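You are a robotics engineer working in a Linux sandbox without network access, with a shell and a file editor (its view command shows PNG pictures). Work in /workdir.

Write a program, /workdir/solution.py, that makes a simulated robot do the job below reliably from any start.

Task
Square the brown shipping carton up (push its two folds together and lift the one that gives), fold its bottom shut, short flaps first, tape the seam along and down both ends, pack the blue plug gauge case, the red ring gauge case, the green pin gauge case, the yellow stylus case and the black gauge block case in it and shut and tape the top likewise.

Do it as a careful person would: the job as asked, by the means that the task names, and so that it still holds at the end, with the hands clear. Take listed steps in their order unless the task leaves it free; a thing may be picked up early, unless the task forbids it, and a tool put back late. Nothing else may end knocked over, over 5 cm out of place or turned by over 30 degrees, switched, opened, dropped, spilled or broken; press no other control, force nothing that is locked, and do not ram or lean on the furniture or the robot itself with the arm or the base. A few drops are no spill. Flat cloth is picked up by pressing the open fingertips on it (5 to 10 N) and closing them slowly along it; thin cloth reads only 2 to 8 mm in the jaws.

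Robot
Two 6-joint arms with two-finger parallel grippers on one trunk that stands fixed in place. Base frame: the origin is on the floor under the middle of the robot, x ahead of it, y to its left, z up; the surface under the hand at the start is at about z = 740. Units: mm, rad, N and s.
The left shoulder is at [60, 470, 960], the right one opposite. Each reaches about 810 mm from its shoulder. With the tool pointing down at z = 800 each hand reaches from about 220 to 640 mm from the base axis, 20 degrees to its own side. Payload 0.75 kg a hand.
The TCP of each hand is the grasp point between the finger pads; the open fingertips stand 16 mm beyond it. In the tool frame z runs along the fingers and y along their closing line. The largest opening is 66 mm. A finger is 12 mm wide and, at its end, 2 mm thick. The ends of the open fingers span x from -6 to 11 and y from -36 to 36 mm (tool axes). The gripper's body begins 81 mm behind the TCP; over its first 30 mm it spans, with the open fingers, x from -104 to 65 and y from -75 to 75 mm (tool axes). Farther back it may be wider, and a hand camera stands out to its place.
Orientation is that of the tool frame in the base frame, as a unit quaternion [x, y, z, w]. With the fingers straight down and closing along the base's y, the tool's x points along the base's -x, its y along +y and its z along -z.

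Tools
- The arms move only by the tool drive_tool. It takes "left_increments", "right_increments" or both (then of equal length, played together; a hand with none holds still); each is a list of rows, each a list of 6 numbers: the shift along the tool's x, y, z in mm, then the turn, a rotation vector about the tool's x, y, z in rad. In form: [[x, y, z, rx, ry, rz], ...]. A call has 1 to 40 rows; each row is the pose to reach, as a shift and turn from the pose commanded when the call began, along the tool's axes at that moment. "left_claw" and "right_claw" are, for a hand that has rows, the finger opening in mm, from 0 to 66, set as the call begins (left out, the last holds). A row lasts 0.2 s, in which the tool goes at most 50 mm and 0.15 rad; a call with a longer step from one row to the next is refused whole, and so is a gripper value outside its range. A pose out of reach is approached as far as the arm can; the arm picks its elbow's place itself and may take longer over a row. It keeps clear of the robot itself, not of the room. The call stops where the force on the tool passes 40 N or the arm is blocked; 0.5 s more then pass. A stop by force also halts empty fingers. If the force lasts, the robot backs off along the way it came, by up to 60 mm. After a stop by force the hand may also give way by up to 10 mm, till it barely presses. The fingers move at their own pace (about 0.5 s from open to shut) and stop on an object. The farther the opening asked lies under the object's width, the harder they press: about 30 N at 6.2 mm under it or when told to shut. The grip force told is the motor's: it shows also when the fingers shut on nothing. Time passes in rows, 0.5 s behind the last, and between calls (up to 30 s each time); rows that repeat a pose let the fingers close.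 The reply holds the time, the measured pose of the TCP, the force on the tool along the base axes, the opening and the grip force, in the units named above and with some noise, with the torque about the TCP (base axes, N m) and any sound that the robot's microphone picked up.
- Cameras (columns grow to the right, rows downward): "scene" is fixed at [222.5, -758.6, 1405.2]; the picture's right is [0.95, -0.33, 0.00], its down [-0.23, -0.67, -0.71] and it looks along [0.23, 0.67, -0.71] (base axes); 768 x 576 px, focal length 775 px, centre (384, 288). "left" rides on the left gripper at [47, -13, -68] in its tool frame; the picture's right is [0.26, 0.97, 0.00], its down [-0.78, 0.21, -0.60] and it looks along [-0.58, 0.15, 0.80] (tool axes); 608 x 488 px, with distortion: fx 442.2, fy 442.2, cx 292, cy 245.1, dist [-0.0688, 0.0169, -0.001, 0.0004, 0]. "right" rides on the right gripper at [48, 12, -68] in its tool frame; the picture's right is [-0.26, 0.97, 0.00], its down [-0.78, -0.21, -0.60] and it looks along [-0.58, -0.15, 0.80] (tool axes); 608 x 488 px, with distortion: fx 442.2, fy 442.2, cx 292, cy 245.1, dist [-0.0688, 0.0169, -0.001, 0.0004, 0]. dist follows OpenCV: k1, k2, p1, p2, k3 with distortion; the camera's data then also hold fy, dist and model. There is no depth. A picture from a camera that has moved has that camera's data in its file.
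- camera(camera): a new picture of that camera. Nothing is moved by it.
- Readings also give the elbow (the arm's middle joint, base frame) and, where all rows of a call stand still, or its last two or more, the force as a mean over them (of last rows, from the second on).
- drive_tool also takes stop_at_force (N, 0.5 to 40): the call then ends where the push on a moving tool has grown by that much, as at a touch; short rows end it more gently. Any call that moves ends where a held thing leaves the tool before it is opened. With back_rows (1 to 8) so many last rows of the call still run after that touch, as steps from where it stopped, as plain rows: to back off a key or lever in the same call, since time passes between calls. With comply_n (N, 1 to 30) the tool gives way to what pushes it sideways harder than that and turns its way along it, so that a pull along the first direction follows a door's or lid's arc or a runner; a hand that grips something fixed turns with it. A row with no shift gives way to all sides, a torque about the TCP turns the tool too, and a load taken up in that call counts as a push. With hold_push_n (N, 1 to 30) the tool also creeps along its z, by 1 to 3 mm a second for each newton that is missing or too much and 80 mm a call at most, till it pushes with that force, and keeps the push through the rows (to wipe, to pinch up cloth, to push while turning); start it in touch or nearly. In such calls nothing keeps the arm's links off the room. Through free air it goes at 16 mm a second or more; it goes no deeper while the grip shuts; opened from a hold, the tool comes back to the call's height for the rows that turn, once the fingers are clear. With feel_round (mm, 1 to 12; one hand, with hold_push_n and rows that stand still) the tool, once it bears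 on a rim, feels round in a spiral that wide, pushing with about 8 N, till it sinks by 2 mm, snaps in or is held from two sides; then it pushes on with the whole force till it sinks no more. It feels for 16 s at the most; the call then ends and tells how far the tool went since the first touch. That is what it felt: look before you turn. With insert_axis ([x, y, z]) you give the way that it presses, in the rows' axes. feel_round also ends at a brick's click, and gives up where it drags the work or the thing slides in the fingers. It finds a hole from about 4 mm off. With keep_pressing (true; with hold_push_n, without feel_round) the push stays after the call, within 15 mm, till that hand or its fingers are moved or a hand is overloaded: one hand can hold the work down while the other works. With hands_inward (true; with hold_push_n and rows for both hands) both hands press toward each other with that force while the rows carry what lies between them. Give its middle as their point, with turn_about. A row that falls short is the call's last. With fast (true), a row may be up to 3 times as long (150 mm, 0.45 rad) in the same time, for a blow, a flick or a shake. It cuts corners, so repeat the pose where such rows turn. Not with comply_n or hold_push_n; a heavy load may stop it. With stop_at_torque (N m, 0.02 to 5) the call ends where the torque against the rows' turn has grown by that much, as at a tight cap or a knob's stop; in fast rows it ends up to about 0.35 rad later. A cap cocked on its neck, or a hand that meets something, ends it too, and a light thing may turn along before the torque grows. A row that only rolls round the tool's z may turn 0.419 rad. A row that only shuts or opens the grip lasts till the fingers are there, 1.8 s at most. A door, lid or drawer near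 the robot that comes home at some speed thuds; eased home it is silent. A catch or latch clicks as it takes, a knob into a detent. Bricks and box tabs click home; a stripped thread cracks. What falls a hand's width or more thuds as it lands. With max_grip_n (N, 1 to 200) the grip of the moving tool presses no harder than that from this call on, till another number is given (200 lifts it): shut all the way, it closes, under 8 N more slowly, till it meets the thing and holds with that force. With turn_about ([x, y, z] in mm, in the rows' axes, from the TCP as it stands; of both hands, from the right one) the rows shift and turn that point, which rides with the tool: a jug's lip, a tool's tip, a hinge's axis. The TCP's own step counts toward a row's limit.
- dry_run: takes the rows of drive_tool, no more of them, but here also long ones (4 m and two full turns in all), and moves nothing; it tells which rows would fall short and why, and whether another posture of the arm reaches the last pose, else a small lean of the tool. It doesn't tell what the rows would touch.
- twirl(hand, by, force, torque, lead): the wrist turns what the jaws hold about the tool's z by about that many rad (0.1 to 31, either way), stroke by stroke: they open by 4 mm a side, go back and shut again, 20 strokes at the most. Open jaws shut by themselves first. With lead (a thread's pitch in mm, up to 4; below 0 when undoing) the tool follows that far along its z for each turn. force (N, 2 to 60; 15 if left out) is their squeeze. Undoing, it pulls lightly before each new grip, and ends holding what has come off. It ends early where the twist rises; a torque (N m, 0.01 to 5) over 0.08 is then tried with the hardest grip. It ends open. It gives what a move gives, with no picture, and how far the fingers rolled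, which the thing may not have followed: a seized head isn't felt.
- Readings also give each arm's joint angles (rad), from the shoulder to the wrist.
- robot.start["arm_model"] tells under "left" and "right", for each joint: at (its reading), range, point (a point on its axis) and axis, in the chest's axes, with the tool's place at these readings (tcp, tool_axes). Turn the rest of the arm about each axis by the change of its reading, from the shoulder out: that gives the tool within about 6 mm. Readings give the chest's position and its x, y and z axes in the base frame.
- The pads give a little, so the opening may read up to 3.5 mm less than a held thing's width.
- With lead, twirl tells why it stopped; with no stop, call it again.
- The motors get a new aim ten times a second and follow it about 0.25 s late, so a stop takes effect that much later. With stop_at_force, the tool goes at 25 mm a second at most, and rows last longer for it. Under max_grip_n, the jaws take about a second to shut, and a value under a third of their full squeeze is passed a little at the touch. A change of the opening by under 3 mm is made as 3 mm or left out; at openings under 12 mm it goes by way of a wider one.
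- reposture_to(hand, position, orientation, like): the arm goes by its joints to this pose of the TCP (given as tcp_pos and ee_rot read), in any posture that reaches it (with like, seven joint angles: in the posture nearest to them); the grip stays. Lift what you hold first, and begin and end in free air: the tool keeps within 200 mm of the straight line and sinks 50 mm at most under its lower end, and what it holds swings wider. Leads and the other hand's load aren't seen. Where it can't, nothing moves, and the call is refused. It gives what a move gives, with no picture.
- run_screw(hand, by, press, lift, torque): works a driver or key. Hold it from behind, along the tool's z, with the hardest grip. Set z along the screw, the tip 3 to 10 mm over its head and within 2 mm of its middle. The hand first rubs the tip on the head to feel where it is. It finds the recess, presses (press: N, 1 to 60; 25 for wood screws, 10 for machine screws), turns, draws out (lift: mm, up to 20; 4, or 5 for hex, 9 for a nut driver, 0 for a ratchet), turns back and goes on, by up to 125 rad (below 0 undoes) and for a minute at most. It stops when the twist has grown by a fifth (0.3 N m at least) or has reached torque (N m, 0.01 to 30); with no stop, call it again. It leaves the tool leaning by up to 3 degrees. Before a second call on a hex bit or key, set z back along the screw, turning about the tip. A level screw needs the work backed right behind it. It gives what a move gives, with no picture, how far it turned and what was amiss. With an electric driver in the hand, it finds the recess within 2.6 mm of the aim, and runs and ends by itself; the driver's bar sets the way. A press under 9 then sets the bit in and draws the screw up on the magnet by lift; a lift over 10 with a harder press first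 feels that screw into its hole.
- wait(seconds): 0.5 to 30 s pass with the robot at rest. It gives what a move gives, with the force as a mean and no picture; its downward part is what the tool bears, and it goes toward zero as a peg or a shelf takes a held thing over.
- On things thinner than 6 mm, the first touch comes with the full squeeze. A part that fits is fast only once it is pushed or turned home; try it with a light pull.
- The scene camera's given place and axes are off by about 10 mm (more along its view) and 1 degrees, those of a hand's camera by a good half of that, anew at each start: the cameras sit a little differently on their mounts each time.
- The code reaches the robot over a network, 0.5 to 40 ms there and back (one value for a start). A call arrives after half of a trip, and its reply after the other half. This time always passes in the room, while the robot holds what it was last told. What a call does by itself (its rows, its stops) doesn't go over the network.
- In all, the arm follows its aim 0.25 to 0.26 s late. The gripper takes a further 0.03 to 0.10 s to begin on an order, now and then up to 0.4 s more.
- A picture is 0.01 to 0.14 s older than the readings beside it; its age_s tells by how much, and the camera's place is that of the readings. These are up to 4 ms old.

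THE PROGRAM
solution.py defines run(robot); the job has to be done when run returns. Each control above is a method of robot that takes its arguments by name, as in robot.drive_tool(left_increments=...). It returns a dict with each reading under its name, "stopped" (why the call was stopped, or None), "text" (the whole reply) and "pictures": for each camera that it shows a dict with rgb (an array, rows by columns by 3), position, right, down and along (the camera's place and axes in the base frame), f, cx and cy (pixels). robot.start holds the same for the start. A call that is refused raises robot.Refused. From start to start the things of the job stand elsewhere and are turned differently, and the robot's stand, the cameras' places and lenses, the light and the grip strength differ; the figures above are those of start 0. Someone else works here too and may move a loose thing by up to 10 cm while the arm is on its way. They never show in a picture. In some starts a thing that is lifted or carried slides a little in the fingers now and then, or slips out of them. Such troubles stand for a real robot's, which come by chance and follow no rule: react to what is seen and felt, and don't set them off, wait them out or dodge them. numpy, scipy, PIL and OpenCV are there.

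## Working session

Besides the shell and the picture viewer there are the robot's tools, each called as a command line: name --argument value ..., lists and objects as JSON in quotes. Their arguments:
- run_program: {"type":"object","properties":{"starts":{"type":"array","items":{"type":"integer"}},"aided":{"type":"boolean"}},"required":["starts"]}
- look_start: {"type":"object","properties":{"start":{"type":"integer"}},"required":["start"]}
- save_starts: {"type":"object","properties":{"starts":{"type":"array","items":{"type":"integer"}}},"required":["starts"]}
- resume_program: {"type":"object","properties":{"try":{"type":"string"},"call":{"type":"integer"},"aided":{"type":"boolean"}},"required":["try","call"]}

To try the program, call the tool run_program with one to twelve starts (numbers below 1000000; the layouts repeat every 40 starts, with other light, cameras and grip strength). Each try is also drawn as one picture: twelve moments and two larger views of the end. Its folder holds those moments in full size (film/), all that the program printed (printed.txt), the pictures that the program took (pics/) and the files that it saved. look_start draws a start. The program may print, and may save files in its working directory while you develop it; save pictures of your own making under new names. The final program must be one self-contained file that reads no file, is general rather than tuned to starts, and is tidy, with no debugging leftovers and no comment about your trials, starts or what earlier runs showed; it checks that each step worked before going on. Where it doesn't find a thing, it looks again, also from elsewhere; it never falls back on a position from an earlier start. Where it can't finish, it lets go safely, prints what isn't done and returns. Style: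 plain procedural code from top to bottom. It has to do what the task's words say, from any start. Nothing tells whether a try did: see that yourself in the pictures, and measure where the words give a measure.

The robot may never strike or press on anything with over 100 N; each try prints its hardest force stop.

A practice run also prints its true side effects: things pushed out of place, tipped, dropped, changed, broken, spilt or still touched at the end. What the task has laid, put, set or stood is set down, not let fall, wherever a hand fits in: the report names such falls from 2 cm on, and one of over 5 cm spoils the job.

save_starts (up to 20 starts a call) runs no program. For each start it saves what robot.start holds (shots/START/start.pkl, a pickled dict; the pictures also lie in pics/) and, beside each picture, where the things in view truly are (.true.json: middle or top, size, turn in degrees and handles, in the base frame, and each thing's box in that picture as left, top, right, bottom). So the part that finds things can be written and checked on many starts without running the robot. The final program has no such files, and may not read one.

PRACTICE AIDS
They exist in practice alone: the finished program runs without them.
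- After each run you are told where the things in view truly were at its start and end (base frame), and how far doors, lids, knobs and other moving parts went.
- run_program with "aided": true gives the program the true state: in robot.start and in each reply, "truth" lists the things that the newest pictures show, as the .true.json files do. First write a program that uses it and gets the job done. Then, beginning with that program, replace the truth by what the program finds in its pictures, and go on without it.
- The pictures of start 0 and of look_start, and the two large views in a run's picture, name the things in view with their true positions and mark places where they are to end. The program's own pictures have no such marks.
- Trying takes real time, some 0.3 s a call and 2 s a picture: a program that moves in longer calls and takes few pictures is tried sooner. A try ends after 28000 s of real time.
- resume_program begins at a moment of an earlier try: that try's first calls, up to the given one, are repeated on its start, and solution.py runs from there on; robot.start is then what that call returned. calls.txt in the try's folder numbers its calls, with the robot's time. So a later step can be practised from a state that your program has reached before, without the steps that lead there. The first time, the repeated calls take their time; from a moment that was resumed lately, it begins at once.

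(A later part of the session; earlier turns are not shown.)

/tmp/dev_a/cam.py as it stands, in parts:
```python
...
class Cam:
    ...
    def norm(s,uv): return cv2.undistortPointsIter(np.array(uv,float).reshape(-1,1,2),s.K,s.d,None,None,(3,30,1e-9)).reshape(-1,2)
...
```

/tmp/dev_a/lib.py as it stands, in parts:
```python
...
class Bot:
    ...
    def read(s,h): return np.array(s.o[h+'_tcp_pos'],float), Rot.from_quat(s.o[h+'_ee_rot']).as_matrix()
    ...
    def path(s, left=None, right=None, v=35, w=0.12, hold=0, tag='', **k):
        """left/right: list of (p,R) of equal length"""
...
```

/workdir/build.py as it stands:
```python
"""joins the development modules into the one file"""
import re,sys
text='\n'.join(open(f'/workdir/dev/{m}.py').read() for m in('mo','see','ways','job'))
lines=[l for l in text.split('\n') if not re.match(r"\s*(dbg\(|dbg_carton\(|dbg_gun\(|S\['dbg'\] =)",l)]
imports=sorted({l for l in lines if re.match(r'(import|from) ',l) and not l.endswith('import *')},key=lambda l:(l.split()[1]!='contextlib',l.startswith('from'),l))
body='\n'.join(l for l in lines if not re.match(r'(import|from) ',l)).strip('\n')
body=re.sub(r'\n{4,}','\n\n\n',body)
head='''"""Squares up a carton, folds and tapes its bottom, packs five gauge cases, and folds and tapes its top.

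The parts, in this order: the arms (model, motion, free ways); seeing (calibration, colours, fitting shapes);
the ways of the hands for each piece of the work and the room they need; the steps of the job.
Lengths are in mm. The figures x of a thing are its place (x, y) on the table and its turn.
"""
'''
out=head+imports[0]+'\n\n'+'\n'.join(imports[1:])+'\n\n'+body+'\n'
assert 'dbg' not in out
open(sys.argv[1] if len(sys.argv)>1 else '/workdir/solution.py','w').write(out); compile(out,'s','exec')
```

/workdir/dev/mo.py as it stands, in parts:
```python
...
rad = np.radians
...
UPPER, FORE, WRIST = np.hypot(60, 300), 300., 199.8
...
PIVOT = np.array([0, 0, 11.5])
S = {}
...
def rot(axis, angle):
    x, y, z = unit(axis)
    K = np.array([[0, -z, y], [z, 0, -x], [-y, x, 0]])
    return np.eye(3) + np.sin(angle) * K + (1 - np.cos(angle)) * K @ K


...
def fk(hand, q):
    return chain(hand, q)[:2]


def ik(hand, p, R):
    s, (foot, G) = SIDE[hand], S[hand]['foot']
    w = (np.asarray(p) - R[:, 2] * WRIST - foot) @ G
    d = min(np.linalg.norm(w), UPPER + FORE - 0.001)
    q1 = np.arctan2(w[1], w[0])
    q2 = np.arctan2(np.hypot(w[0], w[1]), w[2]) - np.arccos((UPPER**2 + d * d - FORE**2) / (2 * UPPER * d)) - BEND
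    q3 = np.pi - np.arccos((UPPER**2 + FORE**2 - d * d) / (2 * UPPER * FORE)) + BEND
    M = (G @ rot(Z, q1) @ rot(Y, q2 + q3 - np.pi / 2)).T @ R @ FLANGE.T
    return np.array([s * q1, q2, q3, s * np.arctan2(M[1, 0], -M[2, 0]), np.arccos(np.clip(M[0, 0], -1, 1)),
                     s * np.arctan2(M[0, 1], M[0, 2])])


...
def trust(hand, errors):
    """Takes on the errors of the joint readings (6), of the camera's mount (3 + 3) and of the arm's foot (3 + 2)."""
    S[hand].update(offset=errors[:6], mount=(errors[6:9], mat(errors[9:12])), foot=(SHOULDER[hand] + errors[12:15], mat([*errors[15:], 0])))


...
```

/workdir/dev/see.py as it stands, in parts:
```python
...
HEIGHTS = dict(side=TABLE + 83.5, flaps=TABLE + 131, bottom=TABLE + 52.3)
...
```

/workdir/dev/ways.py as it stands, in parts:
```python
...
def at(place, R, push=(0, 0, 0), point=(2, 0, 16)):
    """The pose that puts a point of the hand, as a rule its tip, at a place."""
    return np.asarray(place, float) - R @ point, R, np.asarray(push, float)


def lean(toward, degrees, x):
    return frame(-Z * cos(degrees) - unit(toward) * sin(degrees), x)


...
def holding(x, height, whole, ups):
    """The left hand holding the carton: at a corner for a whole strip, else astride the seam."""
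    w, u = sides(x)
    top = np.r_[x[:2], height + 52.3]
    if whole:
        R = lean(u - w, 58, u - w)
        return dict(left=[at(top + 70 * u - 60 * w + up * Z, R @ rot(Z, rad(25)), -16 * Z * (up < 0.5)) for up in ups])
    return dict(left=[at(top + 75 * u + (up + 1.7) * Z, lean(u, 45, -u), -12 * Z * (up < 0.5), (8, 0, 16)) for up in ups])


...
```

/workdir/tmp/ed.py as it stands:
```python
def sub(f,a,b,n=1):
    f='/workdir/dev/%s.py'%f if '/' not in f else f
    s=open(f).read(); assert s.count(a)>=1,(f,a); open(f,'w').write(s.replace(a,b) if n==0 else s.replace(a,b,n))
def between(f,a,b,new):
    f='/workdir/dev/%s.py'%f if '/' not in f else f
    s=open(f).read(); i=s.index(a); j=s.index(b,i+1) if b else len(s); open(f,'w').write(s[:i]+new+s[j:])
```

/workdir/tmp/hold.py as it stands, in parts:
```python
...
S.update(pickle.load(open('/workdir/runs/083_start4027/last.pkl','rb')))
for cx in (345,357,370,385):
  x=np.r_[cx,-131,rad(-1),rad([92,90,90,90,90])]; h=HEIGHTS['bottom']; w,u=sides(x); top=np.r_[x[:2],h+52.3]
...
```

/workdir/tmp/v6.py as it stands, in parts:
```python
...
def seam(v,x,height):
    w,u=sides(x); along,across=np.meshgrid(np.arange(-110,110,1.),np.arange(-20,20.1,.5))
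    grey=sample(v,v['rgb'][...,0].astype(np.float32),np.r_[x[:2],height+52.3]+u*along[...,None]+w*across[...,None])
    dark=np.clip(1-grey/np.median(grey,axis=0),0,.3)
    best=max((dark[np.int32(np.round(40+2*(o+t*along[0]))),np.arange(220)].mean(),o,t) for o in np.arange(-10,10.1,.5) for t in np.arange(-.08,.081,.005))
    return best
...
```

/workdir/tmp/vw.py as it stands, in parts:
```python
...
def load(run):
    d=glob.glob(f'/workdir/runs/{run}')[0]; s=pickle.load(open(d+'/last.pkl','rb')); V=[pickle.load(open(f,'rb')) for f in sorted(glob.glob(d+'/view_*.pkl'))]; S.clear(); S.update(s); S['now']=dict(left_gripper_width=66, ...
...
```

View /workdir/tmp/mt.png

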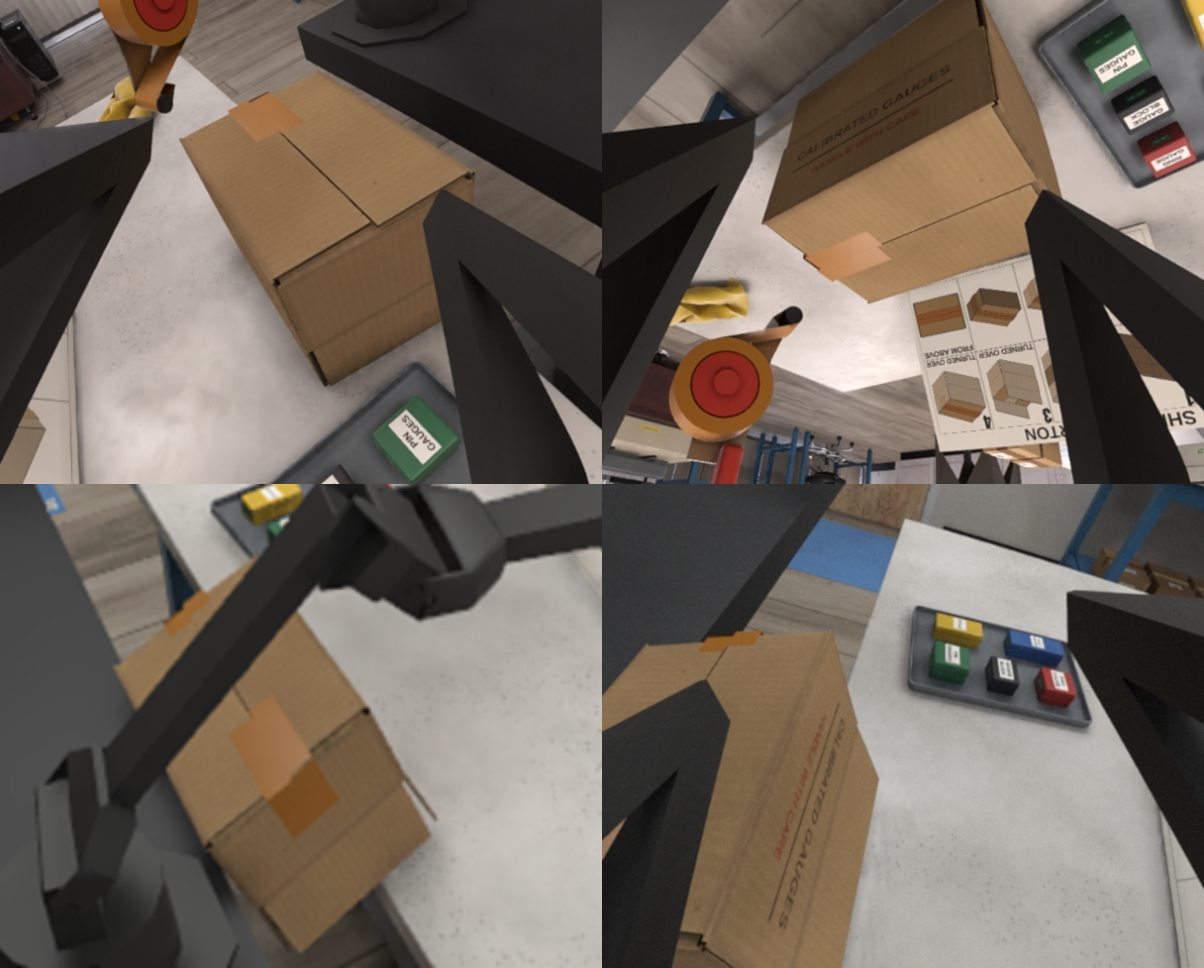

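```bash
cd /workdir; cat > solution.py <<'E'
import sys; sys.path.insert(0,'/workdir/dev')
from hx import *
def run(robot):
    s=robot.start
    print({k:v for k,v in s.items() if k in('heard','stopped','left_tcp_pos','right_tcp_pos','left_ft_force','right_ft_force','right_gripper_width','time_s')})
    print(s['text'][-300:])
    robot.camera(camera='scene'); robot.camera(camera='left'); robot.camera(camera='right')
E
sed -i 's/for cx in (345,357,370,385)/for cx in (340,357,372)/; s/for ln,k,roll,dw in .*/for ln,k,roll,dw in ((58,1,25,60),(55,1,35,60),(54,1,35,60),(54,1,45,60),(52,1,45,60),(52,1,55,60),(50,1,60,60),(52,1,45,66)):/; s/print(cx,ln,k,roll,dw,.*/print(cx,ln,k,roll,dw,"stand",g[[6,9,10,11]].ravel(),"other %.0f"%best,"free %.0f"%freedom("left",p,R))/' tmp/hold.py; python3 tmp/hold.py
```

```text
340 58 1 25 60 stand [ -4.3  -9.4  15.6 -20.2] other -11 free 29
340 55 1 35 60 stand [ 7.1  4.  32.6  4. ] other -14 free 24
340 54 1 35 60 stand [ 7.7  4.  32.8  4.8] other -15 free 23
340 54 1 45 60 stand [-3.1 11.7 39.7 10.5] other -14 free 23
340 52 1 45 60 stand [ 7.4 17.  46.6 19.7] other -17 free 21
340 52 1 55 60 stand [-3.6 23.4 51.7 24.4] other -14 free 21
340 50 1 60 60 stand [ 4.3 34.7 63.4 37.9] other -17 free 19
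340 52 1 45 66 stand [ 0.2  6.5 35.8  9.5] other -11 free 22
357 58 1 25 60 stand [-4.9  9.8 34.8 -1.5] other -11 free 26
357 55 1 35 60 stand [ 6.7 20.7 48.2 16.5] other -14 free 22
357 54 1 35 60 stand [ 7.1 20.5 48.3 16.9] other -15 free 20
357 54 1 45 60 stand [-3.6 28.2 55.1 23.6] other -14 free 20
357 52 1 45 60 stand [ 7.1 32.8 61.5 31.8] other -17 free 18
357 52 1 55 60 stand [-4.  39.4 66.5 37. ] other -14 free 18
357 50 1 60 60 stand [ 3.5 49.7 77.4 49.6] other -17 free 16
357 52 1 45 66 stand [ 0.7 22.8 51.  21.4] other -11 free 19
372 58 1 25 60 stand [-5.4 24.5 49.5 13.1] other -11 free 24
372 55 1 35 60 stand [ 6.4 35.5 62.5 29.5] other -14 free 19
372 54 1 35 60 stand [ 6.5 35.3 62.4 29.6] other -15 free 18
372 54 1 45 60 stand [-4.  43.  69.1 36.6] other -14 free 18
372 52 1 45 60 stand [ 6.4 47.2 75.1 43.9] other -17 free 15
372 52 1 55 60 stand [-4.4 53.8 80.1 49.4] other -14 free 15
372 50 1 60 60 stand [ 3.2 63.5 90.4 61.3] other -17 free 14
372 52 1 45 66 stand [ 1.3 37.5 65.  33.9] other -11 free 16
```

resume_program --try "082_start4407" --call 169 --aided true

```text
start 4407: the program ran to its end; ended at 474 s after 3 calls; force stops 0; side effects: rp gun is still touched; picture: runs/084_start4407/film.png
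truly, at the start (base frame, mm): brown shipping carton middle [500.0, -200.0, 742.0], turned -80.0 degrees; blue plug gauge case middle [583.0, 113.0, 758.0], turned -85.0 degrees; brown shipping carton inside top [456.0, -208.0, 823.0], turned -80.0 degrees; red ring gauge case middle [610.0, 29.0, 759.0], turned -85.0 degrees; green pin gauge case middle [449.0, 16.0, 760.0], turned -85.0 degrees; yellow stylus case middle [457.0, 102.0, 757.0], turned -85.0 degrees; black gauge block case middle [529.0, 22.0, 758.0], turned -85.0 degrees; brown shipping carton left bottom flap middle [407.0, -181.0, 748.0], turned to 0.0 degrees (shut 90.0, open 0.0); brown shipping carton front bottom flap middle [410.0, -216.0, 742.0], turned to 0.0 degrees (shut 90.0, open 0.0); brown shipping carton left wall middle [493.0, -165.0, 748.0], turned to 2.0 degrees (shut 90.0, open 0.0); brown shipping carton back bottom flap middle [439.0, -374.0, 751.0], turned to 0.0 degrees (shut 90.0, open 0.0); grey outgoing tray middle [525.0, 62.0, 748.0], turned -85.0 degrees; brown shipping carton back wall middle [529.0, -357.0, 751.0], turned to 178.0 degrees (shut 90.0, open 0.0); brown shipping carton right bottom flap middle [449.0, -408.0, 745.0], turned to -0.0 degrees (shut 90.0, open 0.0); brown shipping carton left top flap middle [579.0, -150.0, 748.0], turned to 0.0 degrees (shut 90.0, open 0.0); brown shipping carton front top flap middle [590.0, -183.0, 742.0], turned to 0.0 degrees (shut 90.0, open 0.0)
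truly, at the end (base frame, mm): brown shipping carton middle [302.0, -443.0, 867.0], turned -83.0 degrees; blue plug gauge case middle [583.0, 113.0, 758.0], turned -85.0 degrees; brown shipping carton inside top [381.0, -433.0, 914.0], turned -83.0 degrees; green pin gauge case middle [449.0, 16.0, 760.0], turned -85.0 degrees; red tape gun middle [370.0, -363.0, 1026.0], turned 86.0 degrees; brown shipping carton front bottom flap middle [340.0, -438.0, 918.0], turned to 90.3 degrees (shut 90.0, open 0.0); brown shipping carton back bottom flap middle [423.0, -434.0, 921.0], turned to 90.2 degrees (shut 90.0, open 0.0); brown shipping carton right bottom flap middle [393.0, -512.0, 912.0], turned to 96.1 degrees (shut 90.0, open 0.0); brown shipping carton left wall middle [369.0, -320.0, 869.0], turned to 87.6 degrees (shut 90.0, open 0.0); brown shipping carton right wall middle [398.0, -552.0, 870.0], turned to 87.6 degrees (shut 90.0, open 0.0); brown shipping carton back wall middle [465.0, -429.0, 872.0], turned to 92.4 degrees (shut 90.0, open 0.0); brown shipping carton left top flap middle [372.0, -313.0, 782.0], turned to -10.7 degrees (shut 90.0, open 0.0); grey outgoing tray middle [525.0, 62.0, 748.0], turned -85.0 degrees; brown shipping carton front top flap middle [304.0, -443.0, 775.0], turned to -1.4 degrees (shut 90.0, open 0.0); brown shipping carton right top flap middle [400.0, -551.0, 783.0], turned to 1.5 degrees (shut 90.0, open 0.0); brown shipping carton back top flap middle [467.0, -430.0, 781.0], turned to 0.8 degrees (shut 90.0, open 0.0)
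truly, parts that move: brown shipping carton left bottom flap turns from 90 (shut) to 0 (open) degrees: 0 at the start, 0 to 150 on the way, 91.6 at the end; brown shipping carton front bottom flap turns from 90 (shut) to 0 (open) degrees: 0 at the start, 0 to 90.3 on the way, 90.3 at the end; brown shipping carton left wall turns from 90 (shut) to 0 (open) degrees: 2 at the start, 2 to 135 on the way, 87.6 at the end; brown shipping carton back bottom flap turns from 90 (shut) to 0 (open) degrees: 0 at the start, -13.7 to 90.5 on the way, 90.2 at the end; brown shipping carton back wall turns from 90 (shut) to 0 (open) degrees: 178 at the start, 45 to 178 on the way, 92.4 at the end; brown shipping carton right bottom flap turns from 90 (shut) to 0 (open) degrees: -0 at the start, -0 to 159.3 on the way, 96.1 at the end; brown shipping carton left top flap turns from 90 (shut) to 0 (open) degrees: 0 at the start, -10.7 to 1.7 on the way, -10.7 at the end; brown shipping carton front top flap turns from 90 (shut) to 0 (open) degrees: 0 at the start, -2.2 to 1.1 on the way, -1.4 at the end
{'stopped': None, 'time_s': 474.4, 'left_tcp_pos': [308.9, -92.2, 894.5], 'left_ft_force': [0.0, 1.2, 0.4], 'right_tcp_pos': [352.3, -463.6, 1090.5], 'right_ft_force': [-0.3, 1.1, -1.5], 'right_gripper_width': 21.8}
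 21.8
right_finger_force: 32.4
right_joint angles: [-0.515, -0.403, 0.0, 2.098, 0.86, 1.407, -0.487]
right_elbow: [5.0, -438.8, 1258.8]
right joints allow a turn about the tool's z of: [3.491, -2.443]
chest position: [-0.1, -0.2, 960.0]
chest axes: [[1.0, 0.0, 0.0], [0.0, 1.0, 0.0], [0.0, 0.0, 1.0]]
```

```bash
cd /workdir; cat > tmp/len.py <<'E'
import sys,pickle,glob; sys.path.insert(0,'/workdir/dev')
from job import *
S.update(pickle.load(open('/workdir/runs/083_start4407/last.pkl','rb')))
q=np.array([-0.515,-0.403,2.098,0.86,1.407,-0.487])
keep=dict(S['right']); trust('right',np.zeros(17)); print('reading fk',fk('right',q)[0]); S['right']=keep
p,R=fk('right',q+S['right']['offset']); print('failed try: pivot to middle',np.linalg.norm(p+R@PIVOT-[370,-363,1026]), 'nominal at 245:',np.hypot(245-116-35,17))
E
python3 tmp/len.py
python3 - <<'E'
import sys; sys.path.insert(0,'/workdir/tmp')
from ed import sub
import os; os.chdir('/workdir/dev')
def rep(f,a,b):
    s=open(f).read(); assert s.count(a)==1,(f,a); open(f,'w').write(s.replace(a,b))
rep('ways.py','''    """The left hand holding the carton: at a corner for a whole strip, else astride the seam."""''',
 '''    """The left hand holding the carton: for a whole strip at a corner, and steeper near the robot's stand; else astride the seam."""''')
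rep('ways.py','''        R = lean(u - w, 58, u - w)
        return dict(left=[at(top + 70 * u - 60 * w + up * Z, R @ rot(Z, rad(25)), -16 * Z * (up < 0.5)) for up in ups])''',
'''        steeper = np.clip((380 - x[0]) / 20 + S['tries'] / 3, 0, 1.3) * (height == HEIGHTS['bottom'])
        R = lean(u - w, 58 - 6 * steeper, u - w) @ rot(Z, rad(25 + 20 * steeper))
        return dict(left=[at(top + 70 * u - (60 + 4 * steeper) * w + up * Z, R, -16 * Z * (up < 0.5)) for up in ups])''')
rep('mo.py','d = min(np.linalg.norm(w), UPPER + FORE - 0.001)','d = min(max(np.linalg.norm(w), UPPER - FORE + 0.001), UPPER + FORE - 0.001)')
E
cd tmp; for n in 27 25 30 7; do timeout 100 python3 mock.py $n | cut -c1-200 & done; wait; cd ..; python3 build.py
```

```text
reading fk [ 352.567056   -463.92065463 1090.67431017]
failed try: pivot to middle 113.07182111158771 nominal at 245: 95.524865872714
1 gun_aside 16 0
2 square 82 3
3 stand_up 22 3
4 fold 89 5
5 tape_up 198 9
6 turn_over 51 10
7 spread 22 11
8 make_room 0 11
9 pack 83 12
10 pack 71 14
11 pack 32 14
12 pack 61 15
13 pack 56 16
14 fold 99 18
15 tape_up 193 21
16 gun_back 17 22
7 ok T1091 cpu22 | gun room 21; gun room 25; plan [-75 -20] 0 0 11; plan [0 0] 0 0 11; stand at [400 -180] 0; gun room 25; az95 el19 m-10; az95 el19 m-10; gun room 25; aside [0 0]; gun room 25; az95 e
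1 gun_aside 13 1
2 square 68 2
3 stand_up 22 3
4 fold 106 5
5 tape_up 192 9
6 turn_over 51 10
7 spread 23 11
8 make_room 0 11
9 pack 84 13
10 pack 61 14
11 pack 66 15
12 pack 65 16
13 pack 74 17
14 fold 97 19
15 tape_up 193 22
16 gun_back 17 22
30 ok T1132 cpu22 | gun room 14; gun room 23; plan [0 0] 0 0 4; stand at [385 -87] 0; gun room 23; az95 el32 m-2; az95 el32 m-5; gun room 23; aside [0 0]; gun room 23; az71 el19 m26; az71 el19 m26; gu
1 gun_aside 14 1
2 square 80 3
3 stand_up 21 4
4 fold 105 6
5 tape_up 195 9
6 turn_over 46 11
7 spread 22 12
8 make_room 0 13
9 pack 86 16
10 pack 68 18
11 pack 28 18
12 pack 68 21
13 pack 28 21
14 fold 114 23
15 tape_up 195 25
16 gun_back 18 25
25 ok T1088 cpu25 | gun room 2; gun room 2; plan [15 -20] 0 0 8; plan [0 0] 0 0 8; stand at [385 -165] 0; gun room 2; az95 el32 m-1; az95 el32 m-1; gun room 2; aside [0 0]; gun room 2; az95 el31 m24; 
1 gun_aside 15 1
2 square 90 3
3 stand_up 22 6
4 fold 109 11
5 tape_up 200 14
6 turn_over 56 17
7 spread 23 18
8 make_room 0 18
9 pack 83 19
10 pack 67 20
11 pack 64 21
12 pack 71 22
13 pack 69 23
14 fold 114 24
15 tape_up 190 25
16 gun_back 19 26
27 ok T1190 cpu26 | gun room 2; gun room 24; plan [45 -30] 24 0 4; plan [0 0] 0 0 4; stand at [355 -66] 33; gun room 13; az71 el19 m1; az71 el19 m2; gun room 20; aside [0 0]; gun room 24; az71 el19 m2
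```

```bash
cd /workdir; cp solution.py old/solution_085.py; rm -rf old/dev_085; cp -r dev old/dev_085; diff old/solution_082.py solution.py; wc -l solution.py
```

```text
91c91
<     d = min(np.linalg.norm(w), UPPER + FORE - 0.001)
---
>     d = min(max(np.linalg.norm(w), UPPER - FORE + 0.001), UPPER + FORE - 0.001)
867c867
<     """The left hand holding the carton: at a corner for a whole strip, else astride the seam."""
---
>     """The left hand holding the carton: for a whole strip at a corner, and steeper near the robot's stand; else astride the seam."""
871,872c871,873
<         R = lean(u - w, 58, u - w)
<         return dict(left=[at(top + 70 * u - 60 * w + up * Z, R @ rot(Z, rad(25)), -16 * Z * (up < 0.5)) for up in ups])
---
>         steeper = np.clip((380 - x[0]) / 20 + S['tries'] / 3, 0, 1.3) * (height == HEIGHTS['bottom'])
>         R = lean(u - w, 58 - 6 * steeper, u - w) @ rot(Z, rad(25 + 20 * steeper))
>         return dict(left=[at(top + 70 * u - (60 + 4 * steeper) * w + up * Z, R, -16 * Z * (up < 0.5)) for up in ups])
1951 solution.py
```

run_program --starts '[5027,5065,5106,5120,5161,5204,5246,5290,5332,5376,5421,5474]'

```text
start 5027: the program ran to its end; ended at 2383 s after 910 calls; force stops 0; side effects: none; picture: runs/085_start5027/film.png
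truly, at the start (base frame, mm): blue plug gauge case middle [392.0, 306.0, 758.0], turned -90.0 degrees; brown shipping carton inside top [273.0, 9.0, 823.0], turned -113.0 degrees; red ring gauge case middle [412.0, 220.0, 759.0], turned -90.0 degrees; green pin gauge case middle [250.0, 220.0, 760.0], turned -90.0 degrees; yellow stylus case middle [265.0, 306.0, 757.0], turned -90.0 degrees; black gauge block case middle [330.0, 220.0, 758.0], turned -90.0 degrees; brown shipping carton left wall middle [327.0, 24.0, 748.0], turned to 2.0 degrees (shut 90.0, open 0.0); brown shipping carton left top flap middle [408.0, -10.0, 748.0], turned to 0.0 degrees (shut 90.0, open 0.0); brown shipping carton front top flap middle [398.0, -44.0, 742.0], turned to 0.0 degrees (shut 90.0, open 0.0); brown shipping carton left bottom flap middle [247.0, 58.0, 748.0], turned to 0.0 degrees (shut 90.0, open 0.0); brown shipping carton front bottom flap middle [229.0, 27.0, 742.0], turned to 0.0 degrees (shut 90.0, open 0.0); brown shipping carton back wall middle [251.0, -156.0, 751.0], turned to 178.0 degrees (shut 90.0, open 0.0); brown shipping carton back top flap middle [335.0, -191.0, 751.0], turned to 0.0 degrees (shut 90.0, open 0.0); grey outgoing tray middle [330.0, 260.0, 748.0], turned -90.0 degrees; brown shipping carton back bottom flap middle [167.0, -120.0, 751.0], turned to 0.0 degrees (shut 90.0, open 0.0); parcel leaflet middle [644.0, -30.0, 873.0], turned -94.0 degrees
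truly, at the end (base frame, mm): brown shipping carton middle [431.0, -120.0, 792.0], turned -91.0 degrees; black gauge block case middle [356.0, -121.0, 785.0], turned 89.0 degrees; yellow polishing cloth middle [300.0, -633.0, 759.0], its own corners [[245.0, -635.0, 741.0], [300.0, -715.0, 741.0], [351.0, -712.0, 745.0], [289.0, -494.0, 741.0]], 27% lying open; grey outgoing tray middle [330.0, 260.0, 748.0], turned -90.0 degrees; red tape gun middle [371.0, -375.0, 769.0], turned -8.0 degrees
truly, parts that move: brown shipping carton left wall turns from 90 (shut) to 0 (open) degrees: 2 at the start, 2 to 135 on the way, 88.6 at the end; brown shipping carton left top flap turns from 90 (shut) to 0 (open) degrees: 0 at the start, 0 to 159.8 on the way, 97.3 at the end; brown shipping carton front top flap turns from 90 (shut) to 0 (open) degrees: 0 at the start, -30.4 to 90.6 on the way, 90.5 at the end; brown shipping carton left bottom flap turns from 90 (shut) to 0 (open) degrees: 0 at the start, 0 to 152.7 on the way, 89.7 at the end; brown shipping carton front bottom flap turns from 90 (shut) to 0 (open) degrees: 0 at the start, 0 to 90.7 on the way, 90 at the end; brown shipping carton back wall turns from 90 (shut) to 0 (open) degrees: 178 at the start, 45 to 178 on the way, 91.4 at the end; brown shipping carton back top flap turns from 90 (shut) to 0 (open) degrees: 0 at the start, -29.9 to 90.7 on the way, 90.6 at the end; brown shipping carton back bottom flap turns from 90 (shut) to 0 (open) degrees: 0 at the start, -13 to 90.6 on the way, 90 at the end
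Trouble while trying to fold the flaps in: the short flaps do not stay down
Trouble while trying to pack the yellow case: the yellow case has been moved
Trouble while trying to tape the seam: left hand out of reach, approached as far as the arm can
Trouble while trying to tape the seam: left hand out of reach, approached as far as the arm can
Trouble while trying to tape the seam: left hand out of reach, approached as far as the arm can
Trouble while trying to tape the seam: left hand out of reach, approached as far as the arm can
Trouble while trying to tape the seam: left hand out of reach, approached as far as the arm can
Trouble while trying to tape the seam: left hand out of reach, approached as far as the arm can
Trouble while trying to tape the seam: left hand out of reach, approached as far as the arm can
Not done: tape the seam; put the tape gun back

start 5065: the program ran to its end; ended at 1230 s after 452 calls; force stops 0; side effects: none; picture: runs/085_start5065/film.png
truly, at the start (base frame, mm): brown shipping carton middle [345.0, -146.0, 742.0], turned -97.0 degrees; blue plug gauge case middle [442.0, 156.0, 758.0], turned -90.0 degrees; brown shipping carton inside top [301.0, -140.0, 823.0], turned -97.0 degrees; red ring gauge case middle [462.0, 70.0, 759.0], turned -90.0 degrees; green pin gauge case middle [300.0, 70.0, 760.0], turned -90.0 degrees; yellow stylus case middle [315.0, 156.0, 757.0], turned -90.0 degrees; black gauge block case middle [380.0, 70.0, 758.0], turned -90.0 degrees; grey outgoing tray middle [380.0, 110.0, 748.0], turned -90.0 degrees; brown shipping carton back top flap middle [416.0, -316.0, 751.0], turned to 0.0 degrees (shut 90.0, open 0.0); brown shipping carton back wall middle [326.0,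 -304.0, 751.0], turned to 178.0 degrees (shut 90.0, open 0.0); brown shipping carton front top flap middle [436.0, -157.0, 742.0], turned to 0.0 degrees (shut 90.0, open 0.0); brown shipping carton left top flap middle [437.0, -122.0, 748.0], turned to 0.0 degrees (shut 90.0, open 0.0); brown shipping carton left wall middle [350.0, -111.0, 748.0], turned to 2.0 degrees (shut 90.0, open 0.0); brown shipping carton back bottom flap middle [235.0, -293.0, 751.0], turned to 0.0 degrees (shut 90.0, open 0.0); brown shipping carton front bottom flap middle [255.0, -134.0, 742.0], turned to 0.0 degrees (shut 90.0, open 0.0); brown shipping carton left bottom flap middle [263.0, -100.0, 748.0], turned to 0.0 degrees (shut 90.0, open 0.0)
truly, at the end (base frame, mm): brown shipping carton middle [471.0, -171.0, 792.0], turned -93.0 degrees; red tape gun middle [376.0, -528.0, 769.0], turned -15.0 degrees; yellow polishing cloth middle [351.0, -783.0, 759.0], its own corners [[295.0, -785.0, 741.0], [350.0, -865.0, 741.0], [401.0, -862.0, 745.0], [340.0, -644.0, 741.0]], 27% lying open; grey outgoing tray middle [380.0, 110.0, 748.0], turned -90.0 degrees; brown shipping carton right wall middle [383.0, -286.0, 792.0], turned to 88.5 degrees (shut 90.0, open 0.0)
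truly, parts that move: brown shipping carton back top flap turns from 90 (shut) to 0 (open) degrees: 0 at the start, -27.6 to 90.7 on the way, 90.6 at the end; brown shipping carton back wall turns from 90 (shut) to 0 (open) degrees: 178 at the start, 45 to 178 on the way, 91.5 at the end; brown shipping carton front top flap turns from 90 (shut) to 0 (open) degrees: 0 at the start, -32.3 to 90.5 on the way, 90.3 at the end; brown shipping carton left top flap turns from 90 (shut) to 0 (open) degrees: 0 at the start, 0 to 156.6 on the way, 95.5 at the end; brown shipping carton left wall turns from 90 (shut) to 0 (open) degrees: 2 at the start, 2 to 135 on the way, 88.5 at the end; brown shipping carton back bottom flap turns from 90 (shut) to 0 (open) degrees: 0 at the start, -13.2 to 90.6 on the way, 90 at the end; brown shipping carton front bottom flap turns from 90 (shut) to 0 (open) degrees: 0 at the start, 0 to 90.6 on the way, 90 at the end; brown shipping carton left bottom flap turns from 90 (shut) to 0 (open) degrees: 0 at the start, 0 to 153.5 on the way, 89.7 at the end
The carton is packed and taped.

start 5106: the program ran to its end; ended at 1295 s after 458 calls; force stops 0; side effects: none; picture: runs/085_start5106/film.png
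truly, at the start (base frame, mm): brown shipping carton middle [339.0, -165.0, 742.0], turned -76.0 degrees; blue plug gauge case middle [442.0, 172.0, 758.0], turned -84.0 degrees; brown shipping carton inside top [296.0, -176.0, 823.0], turned -76.0 degrees; red ring gauge case middle [471.0, 89.0, 759.0], turned -84.0 degrees; green pin gauge case middle [310.0, 71.0, 760.0], turned -84.0 degrees; yellow stylus case middle [316.0, 158.0, 757.0], turned -84.0 degrees; black gauge block case middle [390.0, 80.0, 758.0], turned -84.0 degrees; grey outgoing tray middle [385.0, 120.0, 748.0], turned -84.0 degrees; brown shipping carton back wall middle [379.0, -320.0, 751.0], turned to 178.0 degrees (shut 90.0, open 0.0); brown shipping carton back top flap middle [467.0, -298.0, 751.0], turned to 0.0 degrees (shut 90.0, open 0.0); brown shipping carton back bottom flap middle [290.0, -343.0, 751.0], turned to 0.0 degrees (shut 90.0, open 0.0); brown shipping carton front top flap middle [428.0, -143.0, 742.0], turned to 0.0 degrees (shut 90.0, open 0.0); brown shipping carton left wall middle [330.0, -131.0, 748.0], turned to 2.0 degrees (shut 90.0, open 0.0); brown shipping carton left top flap middle [415.0, -110.0, 748.0], turned to 0.0 degrees (shut 90.0, open 0.0); brown shipping carton front bottom flap middle [251.0, -188.0, 742.0], turned to 0.0 degrees (shut 90.0, open 0.0); brown shipping carton left bottom flap middle [246.0, -153.0, 748.0], turned to 0.0 degrees (shut 90.0, open 0.0)
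truly, at the end (base frame, mm): brown shipping carton middle [474.0, -161.0, 792.0], turned -93.0 degrees; red tape gun middle [414.0, -550.0, 769.0], turned 5.0 degrees; yellow polishing cloth middle [351.0, -783.0, 759.0], its own corners [[295.0, -785.0, 741.0], [350.0, -865.0, 741.0], [401.0, -862.0, 745.0], [338.0, -645.0, 741.0]], 27% lying open; grey outgoing tray middle [385.0, 120.0, 748.0], turned -84.0 degrees; brown shipping carton right wall middle [386.0, -275.0, 792.0], turned to 88.7 degrees (shut 90.0, open 0.0)
truly, parts that move: brown shipping carton back wall turns from 90 (shut) to 0 (open) degrees: 178 at the start, 45 to 178 on the way, 91.3 at the end; brown shipping carton back top flap turns from 90 (shut) to 0 (open) degrees: 0 at the start, -24.6 to 90.6 on the way, 90.6 at the end; brown shipping carton back bottom flap turns from 90 (shut) to 0 (open) degrees: 0 at the start, -12.5 to 90.6 on the way, 90 at the end; brown shipping carton front top flap turns from 90 (shut) to 0 (open) degrees: 0 at the start, -31.3 to 90.5 on the way, 90.2 at the end; brown shipping carton left wall turns from 90 (shut) to 0 (open) degrees: 2 at the start, 2 to 135 on the way, 88.7 at the end; brown shipping carton left top flap turns from 90 (shut) to 0 (open) degrees: 0 at the start, 0 to 152.1 on the way, 93.8 at the end; brown shipping carton front bottom flap turns from 90 (shut) to 0 (open) degrees: 0 at the start, 0 to 90.6 on the way, 90 at the end; brown shipping carton left bottom flap turns from 90 (shut) to 0 (open) degrees: 0 at the start, 0 to 152.8 on the way, 89.7 at the end
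The carton is packed and taped.

start 5120: the program ran to its end; ended at 1256 s after 451 calls; force stops 0; side effects: none; picture: runs/085_start5120/film.png
truly, at the start (base frame, mm): brown shipping carton middle [390.0, -152.0, 742.0], turned -88.0 degrees; blue plug gauge case middle [428.0, 125.0, 758.0], turned -91.0 degrees; brown shipping carton inside top [345.0, -153.0, 823.0], turned -88.0 degrees; red ring gauge case middle [446.0, 38.0, 759.0], turned -91.0 degrees; green pin gauge case middle [284.0, 41.0, 760.0], turned -91.0 degrees; yellow stylus case middle [301.0, 127.0, 757.0], turned -91.0 degrees; black gauge block case middle [364.0, 40.0, 758.0], turned -91.0 degrees; brown shipping carton back wall middle [394.0, -312.0, 751.0], turned to 178.0 degrees (shut 90.0, open 0.0); brown shipping carton back bottom flap middle [303.0, -314.0, 751.0], turned to 0.0 degrees (shut 90.0, open 0.0); brown shipping carton right wall middle [395.0, -347.0, 745.0], turned to 2.0 degrees (shut 90.0, open 0.0); brown shipping carton back top flap middle [486.0, -309.0, 751.0], turned to 0.0 degrees (shut 90.0, open 0.0); brown shipping carton left wall middle [389.0, -117.0, 748.0], turned to 2.0 degrees (shut 90.0, open 0.0); brown shipping carton front bottom flap middle [299.0, -154.0, 742.0], turned to 0.0 degrees (shut 90.0, open 0.0); brown shipping carton right bottom flap middle [308.0, -349.0, 745.0], turned to -0.0 degrees (shut 90.0, open 0.0); grey outgoing tray middle [365.0, 80.0, 748.0], turned -91.0 degrees; brown shipping carton left bottom flap middle [302.0, -119.0, 748.0], turned to 0.0 degrees (shut 90.0, open 0.0)
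truly, at the end (base frame, mm): brown shipping carton middle [482.0, -164.0, 792.0], turned -92.0 degrees; red tape gun middle [415.0, -512.0, 769.0], turned 12.0 degrees; yellow polishing cloth middle [400.0, -783.0, 759.0], its own corners [[345.0, -785.0, 741.0], [400.0, -865.0, 741.0], [451.0, -862.0, 745.0], [389.0, -644.0, 741.0]], 27% lying open; grey outgoing tray middle [365.0, 80.0, 748.0], turned -91.0 degrees; brown shipping carton right wall middle [396.0, -280.0, 792.0], turned to 88.0 degrees (shut 90.0, open 0.0)
truly, parts that move: brown shipping carton back wall turns from 90 (shut) to 0 (open) degrees: 178 at the start, 45 to 178 on the way, 92 at the end; brown shipping carton back bottom flap turns from 90 (shut) to 0 (open) degrees: 0 at the start, -13.1 to 90.5 on the way, 90 at the end; brown shipping carton right wall turns from 90 (shut) to 0 (open) degrees: 2 at the start, 2 to 135 on the way, 88 at the end; brown shipping carton back top flap turns from 90 (shut) to 0 (open) degrees: 0 at the start, -28.4 to 90.5 on the way, 90.5 at the end; brown shipping carton left wall turns from 90 (shut) to 0 (open) degrees: 2 at the start, 2 to 135 on the way, 88 at the end; brown shipping carton front bottom flap turns from 90 (shut) to 0 (open) degrees: 0 at the start, 0 to 90.4 on the way, 90 at the end; brown shipping carton right bottom flap turns from 90 (shut) to 0 (open) degrees: -0 at the start, -0 to 158.8 on the way, 89.7 at the end; brown shipping carton left bottom flap turns from 90 (shut) to 0 (open) degrees: 0 at the start, 0 to 151.8 on the way, 89.7 at the end
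The carton is packed and taped.

start 5161: the program ran to its end; ended at 1424 s after 532 calls; force stops 0; side effects: none; picture: runs/085_start5161/film.png
truly, at the start (base frame, mm): brown shipping carton middle [510.0, -50.0, 742.0], turned -90.0 degrees; blue plug gauge case middle [592.0, 256.0, 758.0], turned -90.0 degrees; brown shipping carton inside top [465.0, -50.0, 823.0], turned -90.0 degrees; red ring gauge case middle [612.0, 170.0, 759.0], turned -90.0 degrees; green pin gauge case middle [450.0, 170.0, 760.0], turned -90.0 degrees; yellow stylus case middle [465.0, 256.0, 757.0], turned -90.0 degrees; black gauge block case middle [530.0, 170.0, 758.0], turned -90.0 degrees; brown shipping carton left bottom flap middle [423.0, -15.0, 748.0], turned to 0.0 degrees (shut 90.0, open 0.0); brown shipping carton front bottom flap middle [419.0, -50.0, 742.0], turned to 0.0 degrees (shut 90.0, open 0.0); brown shipping carton back bottom flap middle [419.0, -210.0, 751.0], turned to 0.0 degrees (shut 90.0, open 0.0); brown shipping carton left wall middle [510.0, -15.0, 748.0], turned to 2.0 degrees (shut 90.0, open 0.0); grey outgoing tray middle [530.0, 210.0, 748.0], turned -90.0 degrees; brown shipping carton right bottom flap middle [423.0, -245.0, 745.0], turned to -0.0 degrees (shut 90.0, open 0.0); brown shipping carton back wall middle [510.0, -210.0, 751.0], turned to 178.0 degrees (shut 90.0, open 0.0); brown shipping carton right wall middle [510.0, -245.0, 745.0], turned to 2.0 degrees (shut 90.0, open 0.0); brown shipping carton left top flap middle [597.0, -15.0, 748.0], turned to 0.0 degrees (shut 90.0, open 0.0)
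truly, at the end (base frame, mm): brown shipping carton middle [503.0, -178.0, 792.0], turned -91.0 degrees; yellow polishing cloth middle [500.0, -683.0, 759.0], its own corners [[445.0, -685.0, 741.0], [500.0, -765.0, 741.0], [551.0, -762.0, 745.0], [489.0, -545.0, 741.0]], 27% lying open; red tape gun middle [536.0, -422.0, 769.0], turned 0.0 degrees; brown shipping carton right wall middle [420.0, -296.0, 792.0], turned to 88.9 degrees (shut 90.0, open 0.0); grey outgoing tray middle [530.0, 210.0, 748.0], turned -90.0 degrees; brown shipping carton right top flap middle [420.0, -255.0, 834.0], turned to 97.3 degrees (shut 90.0, open 0.0)
truly, parts that move: brown shipping carton left bottom flap turns from 90 (shut) to 0 (open) degrees: 0 at the start, 0 to 151.1 on the way, 89.7 at the end; brown shipping carton front bottom flap turns from 90 (shut) to 0 (open) degrees: 0 at the start, 0 to 90.6 on the way, 90 at the end; brown shipping carton back bottom flap turns from 90 (shut) to 0 (open) degrees: 0 at the start, -13.1 to 90.7 on the way, 90 at the end; brown shipping carton left wall turns from 90 (shut) to 0 (open) degrees: 2 at the start, 2 to 135 on the way, 88.9 at the end; brown shipping carton right bottom flap turns from 90 (shut) to 0 (open) degrees: -0 at the start, -0.1 to 161.5 on the way, 89.7 at the end; brown shipping carton back wall turns from 90 (shut) to 0 (open) degrees: 178 at the start, 45 to 178 on the way, 91.1 at the end; brown shipping carton right wall turns from 90 (shut) to 0 (open) degrees: 2 at the start, 2 to 135 on the way, 88.9 at the end; brown shipping carton left top flap turns from 90 (shut) to 0 (open) degrees: 0 at the start, 0 to 153.7 on the way, 94.2 at the end
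Trouble while trying to pack the blue case: the blue case has been moved
The carton is packed and taped.

start 5204: the program ran to its end; ended at 1442 s after 527 calls; force stops 0; side effects: none; picture: runs/085_start5204/film.png
truly, at the start (base frame, mm): brown shipping carton middle [499.0, -172.0, 742.0], turned -72.0 degrees; blue plug gauge case middle [549.0, 167.0, 758.0], turned -89.0 degrees; brown shipping carton inside top [457.0, -186.0, 823.0], turned -72.0 degrees; red ring gauge case middle [571.0, 81.0, 759.0], turned -89.0 degrees; green pin gauge case middle [409.0, 77.0, 760.0], turned -89.0 degrees; yellow stylus case middle [422.0, 164.0, 757.0], turned -89.0 degrees; black gauge block case middle [489.0, 79.0, 758.0], turned -89.0 degrees; grey outgoing tray middle [488.0, 119.0, 748.0], turned -89.0 degrees; brown shipping carton left bottom flap middle [405.0, -166.0, 748.0], turned to 0.0 degrees (shut 90.0, open 0.0); brown shipping carton front bottom flap middle [412.0, -200.0, 742.0], turned to 0.0 degrees (shut 90.0, open 0.0); brown shipping carton left wall middle [488.0, -138.0, 748.0], turned to 2.0 degrees (shut 90.0, open 0.0); brown shipping carton back bottom flap middle [462.0, -352.0, 751.0], turned to 0.0 degrees (shut 90.0, open 0.0); brown shipping carton right bottom flap middle [477.0, -384.0, 745.0], turned to -0.0 degrees (shut 90.0, open 0.0); brown shipping carton back wall middle [549.0, -324.0, 751.0], turned to 178.0 degrees (shut 90.0, open 0.0); brown shipping carton left top flap middle [571.0, -111.0, 748.0], turned to 0.0 degrees (shut 90.0, open 0.0); brown shipping carton front top flap middle [586.0, -143.0, 742.0], turned to 0.0 degrees (shut 90.0, open 0.0)
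truly, at the end (base frame, mm): brown shipping carton middle [459.0, -173.0, 792.0], turned -92.0 degrees; yellow polishing cloth middle [450.0, -783.0, 759.0], its own corners [[395.0, -785.0, 741.0], [450.0, -865.0, 741.0], [501.0, -862.0, 745.0], [439.0, -644.0, 741.0]], 27% lying open; red tape gun middle [539.0, -538.0, 769.0], turned -6.0 degrees; brown shipping carton right wall middle [374.0, -288.0, 792.0], turned to 88.9 degrees (shut 90.0, open 0.0)
truly, parts that move: brown shipping carton left bottom flap turns from 90 (shut) to 0 (open) degrees: 0 at the start, 0 to 151.8 on the way, 89.7 at the end; brown shipping carton front bottom flap turns from 90 (shut) to 0 (open) degrees: 0 at the start, 0 to 90.6 on the way, 90 at the end; brown shipping carton left wall turns from 90 (shut) to 0 (open) degrees: 2 at the start, 2 to 135 on the way, 88.9 at the end; brown shipping carton back bottom flap turns from 90 (shut) to 0 (open) degrees: 0 at the start, -13 to 90.6 on the way, 90 at the end; brown shipping carton right bottom flap turns from 90 (shut) to 0 (open) degrees: -0 at the start, -0 to 160.2 on the way, 89.7 at the end; brown shipping carton back wall turns from 90 (shut) to 0 (open) degrees: 178 at the start, 45 to 178 on the way, 91.1 at the end; brown shipping carton left top flap turns from 90 (shut) to 0 (open) degrees: 0 at the start, 0 to 157.4 on the way, 96 at the end; brown shipping carton front top flap turns from 90 (shut) to 0 (open) degrees: 0 at the start, -31.5 to 90.6 on the way, 90.3 at the end
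Trouble while trying to square the carton up: the carton is not square
The carton is packed and taped.

start 5246: the program ran to its end; ended at 1493 s after 577 calls; force stops 1, the hardest at 40 N; side effects: none; picture: runs/085_start5246/film.png
truly, at the start (base frame, mm): brown shipping carton middle [394.0, -172.0, 742.0], turned -98.0 degrees; blue plug gauge case middle [484.0, 141.0, 758.0], turned -105.0 degrees; brown shipping carton inside top [349.0, -166.0, 823.0], turned -98.0 degrees; red ring gauge case middle [481.0, 53.0, 759.0], turned -105.0 degrees; green pin gauge case middle [325.0, 93.0, 760.0], turned -105.0 degrees; yellow stylus case middle [361.0, 173.0, 757.0], turned -105.0 degrees; black gauge block case middle [402.0, 73.0, 758.0], turned -105.0 degrees; brown shipping carton left bottom flap middle [312.0, -125.0, 748.0], turned to 0.0 degrees (shut 90.0, open 0.0); brown shipping carton front bottom flap middle [303.0, -159.0, 742.0], turned to 0.0 degrees (shut 90.0, open 0.0); brown shipping carton left wall middle [399.0, -138.0, 748.0], turned to 2.0 degrees (shut 90.0, open 0.0); brown shipping carton left top flap middle [485.0, -150.0, 748.0], turned to 0.0 degrees (shut 90.0, open 0.0); grey outgoing tray middle [412.0, 112.0, 748.0], turned -105.0 degrees; brown shipping carton back bottom flap middle [281.0, -318.0, 751.0], turned to 0.0 degrees (shut 90.0, open 0.0); brown shipping carton front top flap middle [484.0, -185.0, 742.0], turned to 0.0 degrees (shut 90.0, open 0.0); brown shipping carton back wall middle [371.0, -331.0, 751.0], turned to 178.0 degrees (shut 90.0, open 0.0); brown shipping carton right bottom flap middle [280.0, -353.0, 745.0], turned to -0.0 degrees (shut 90.0, open 0.0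)
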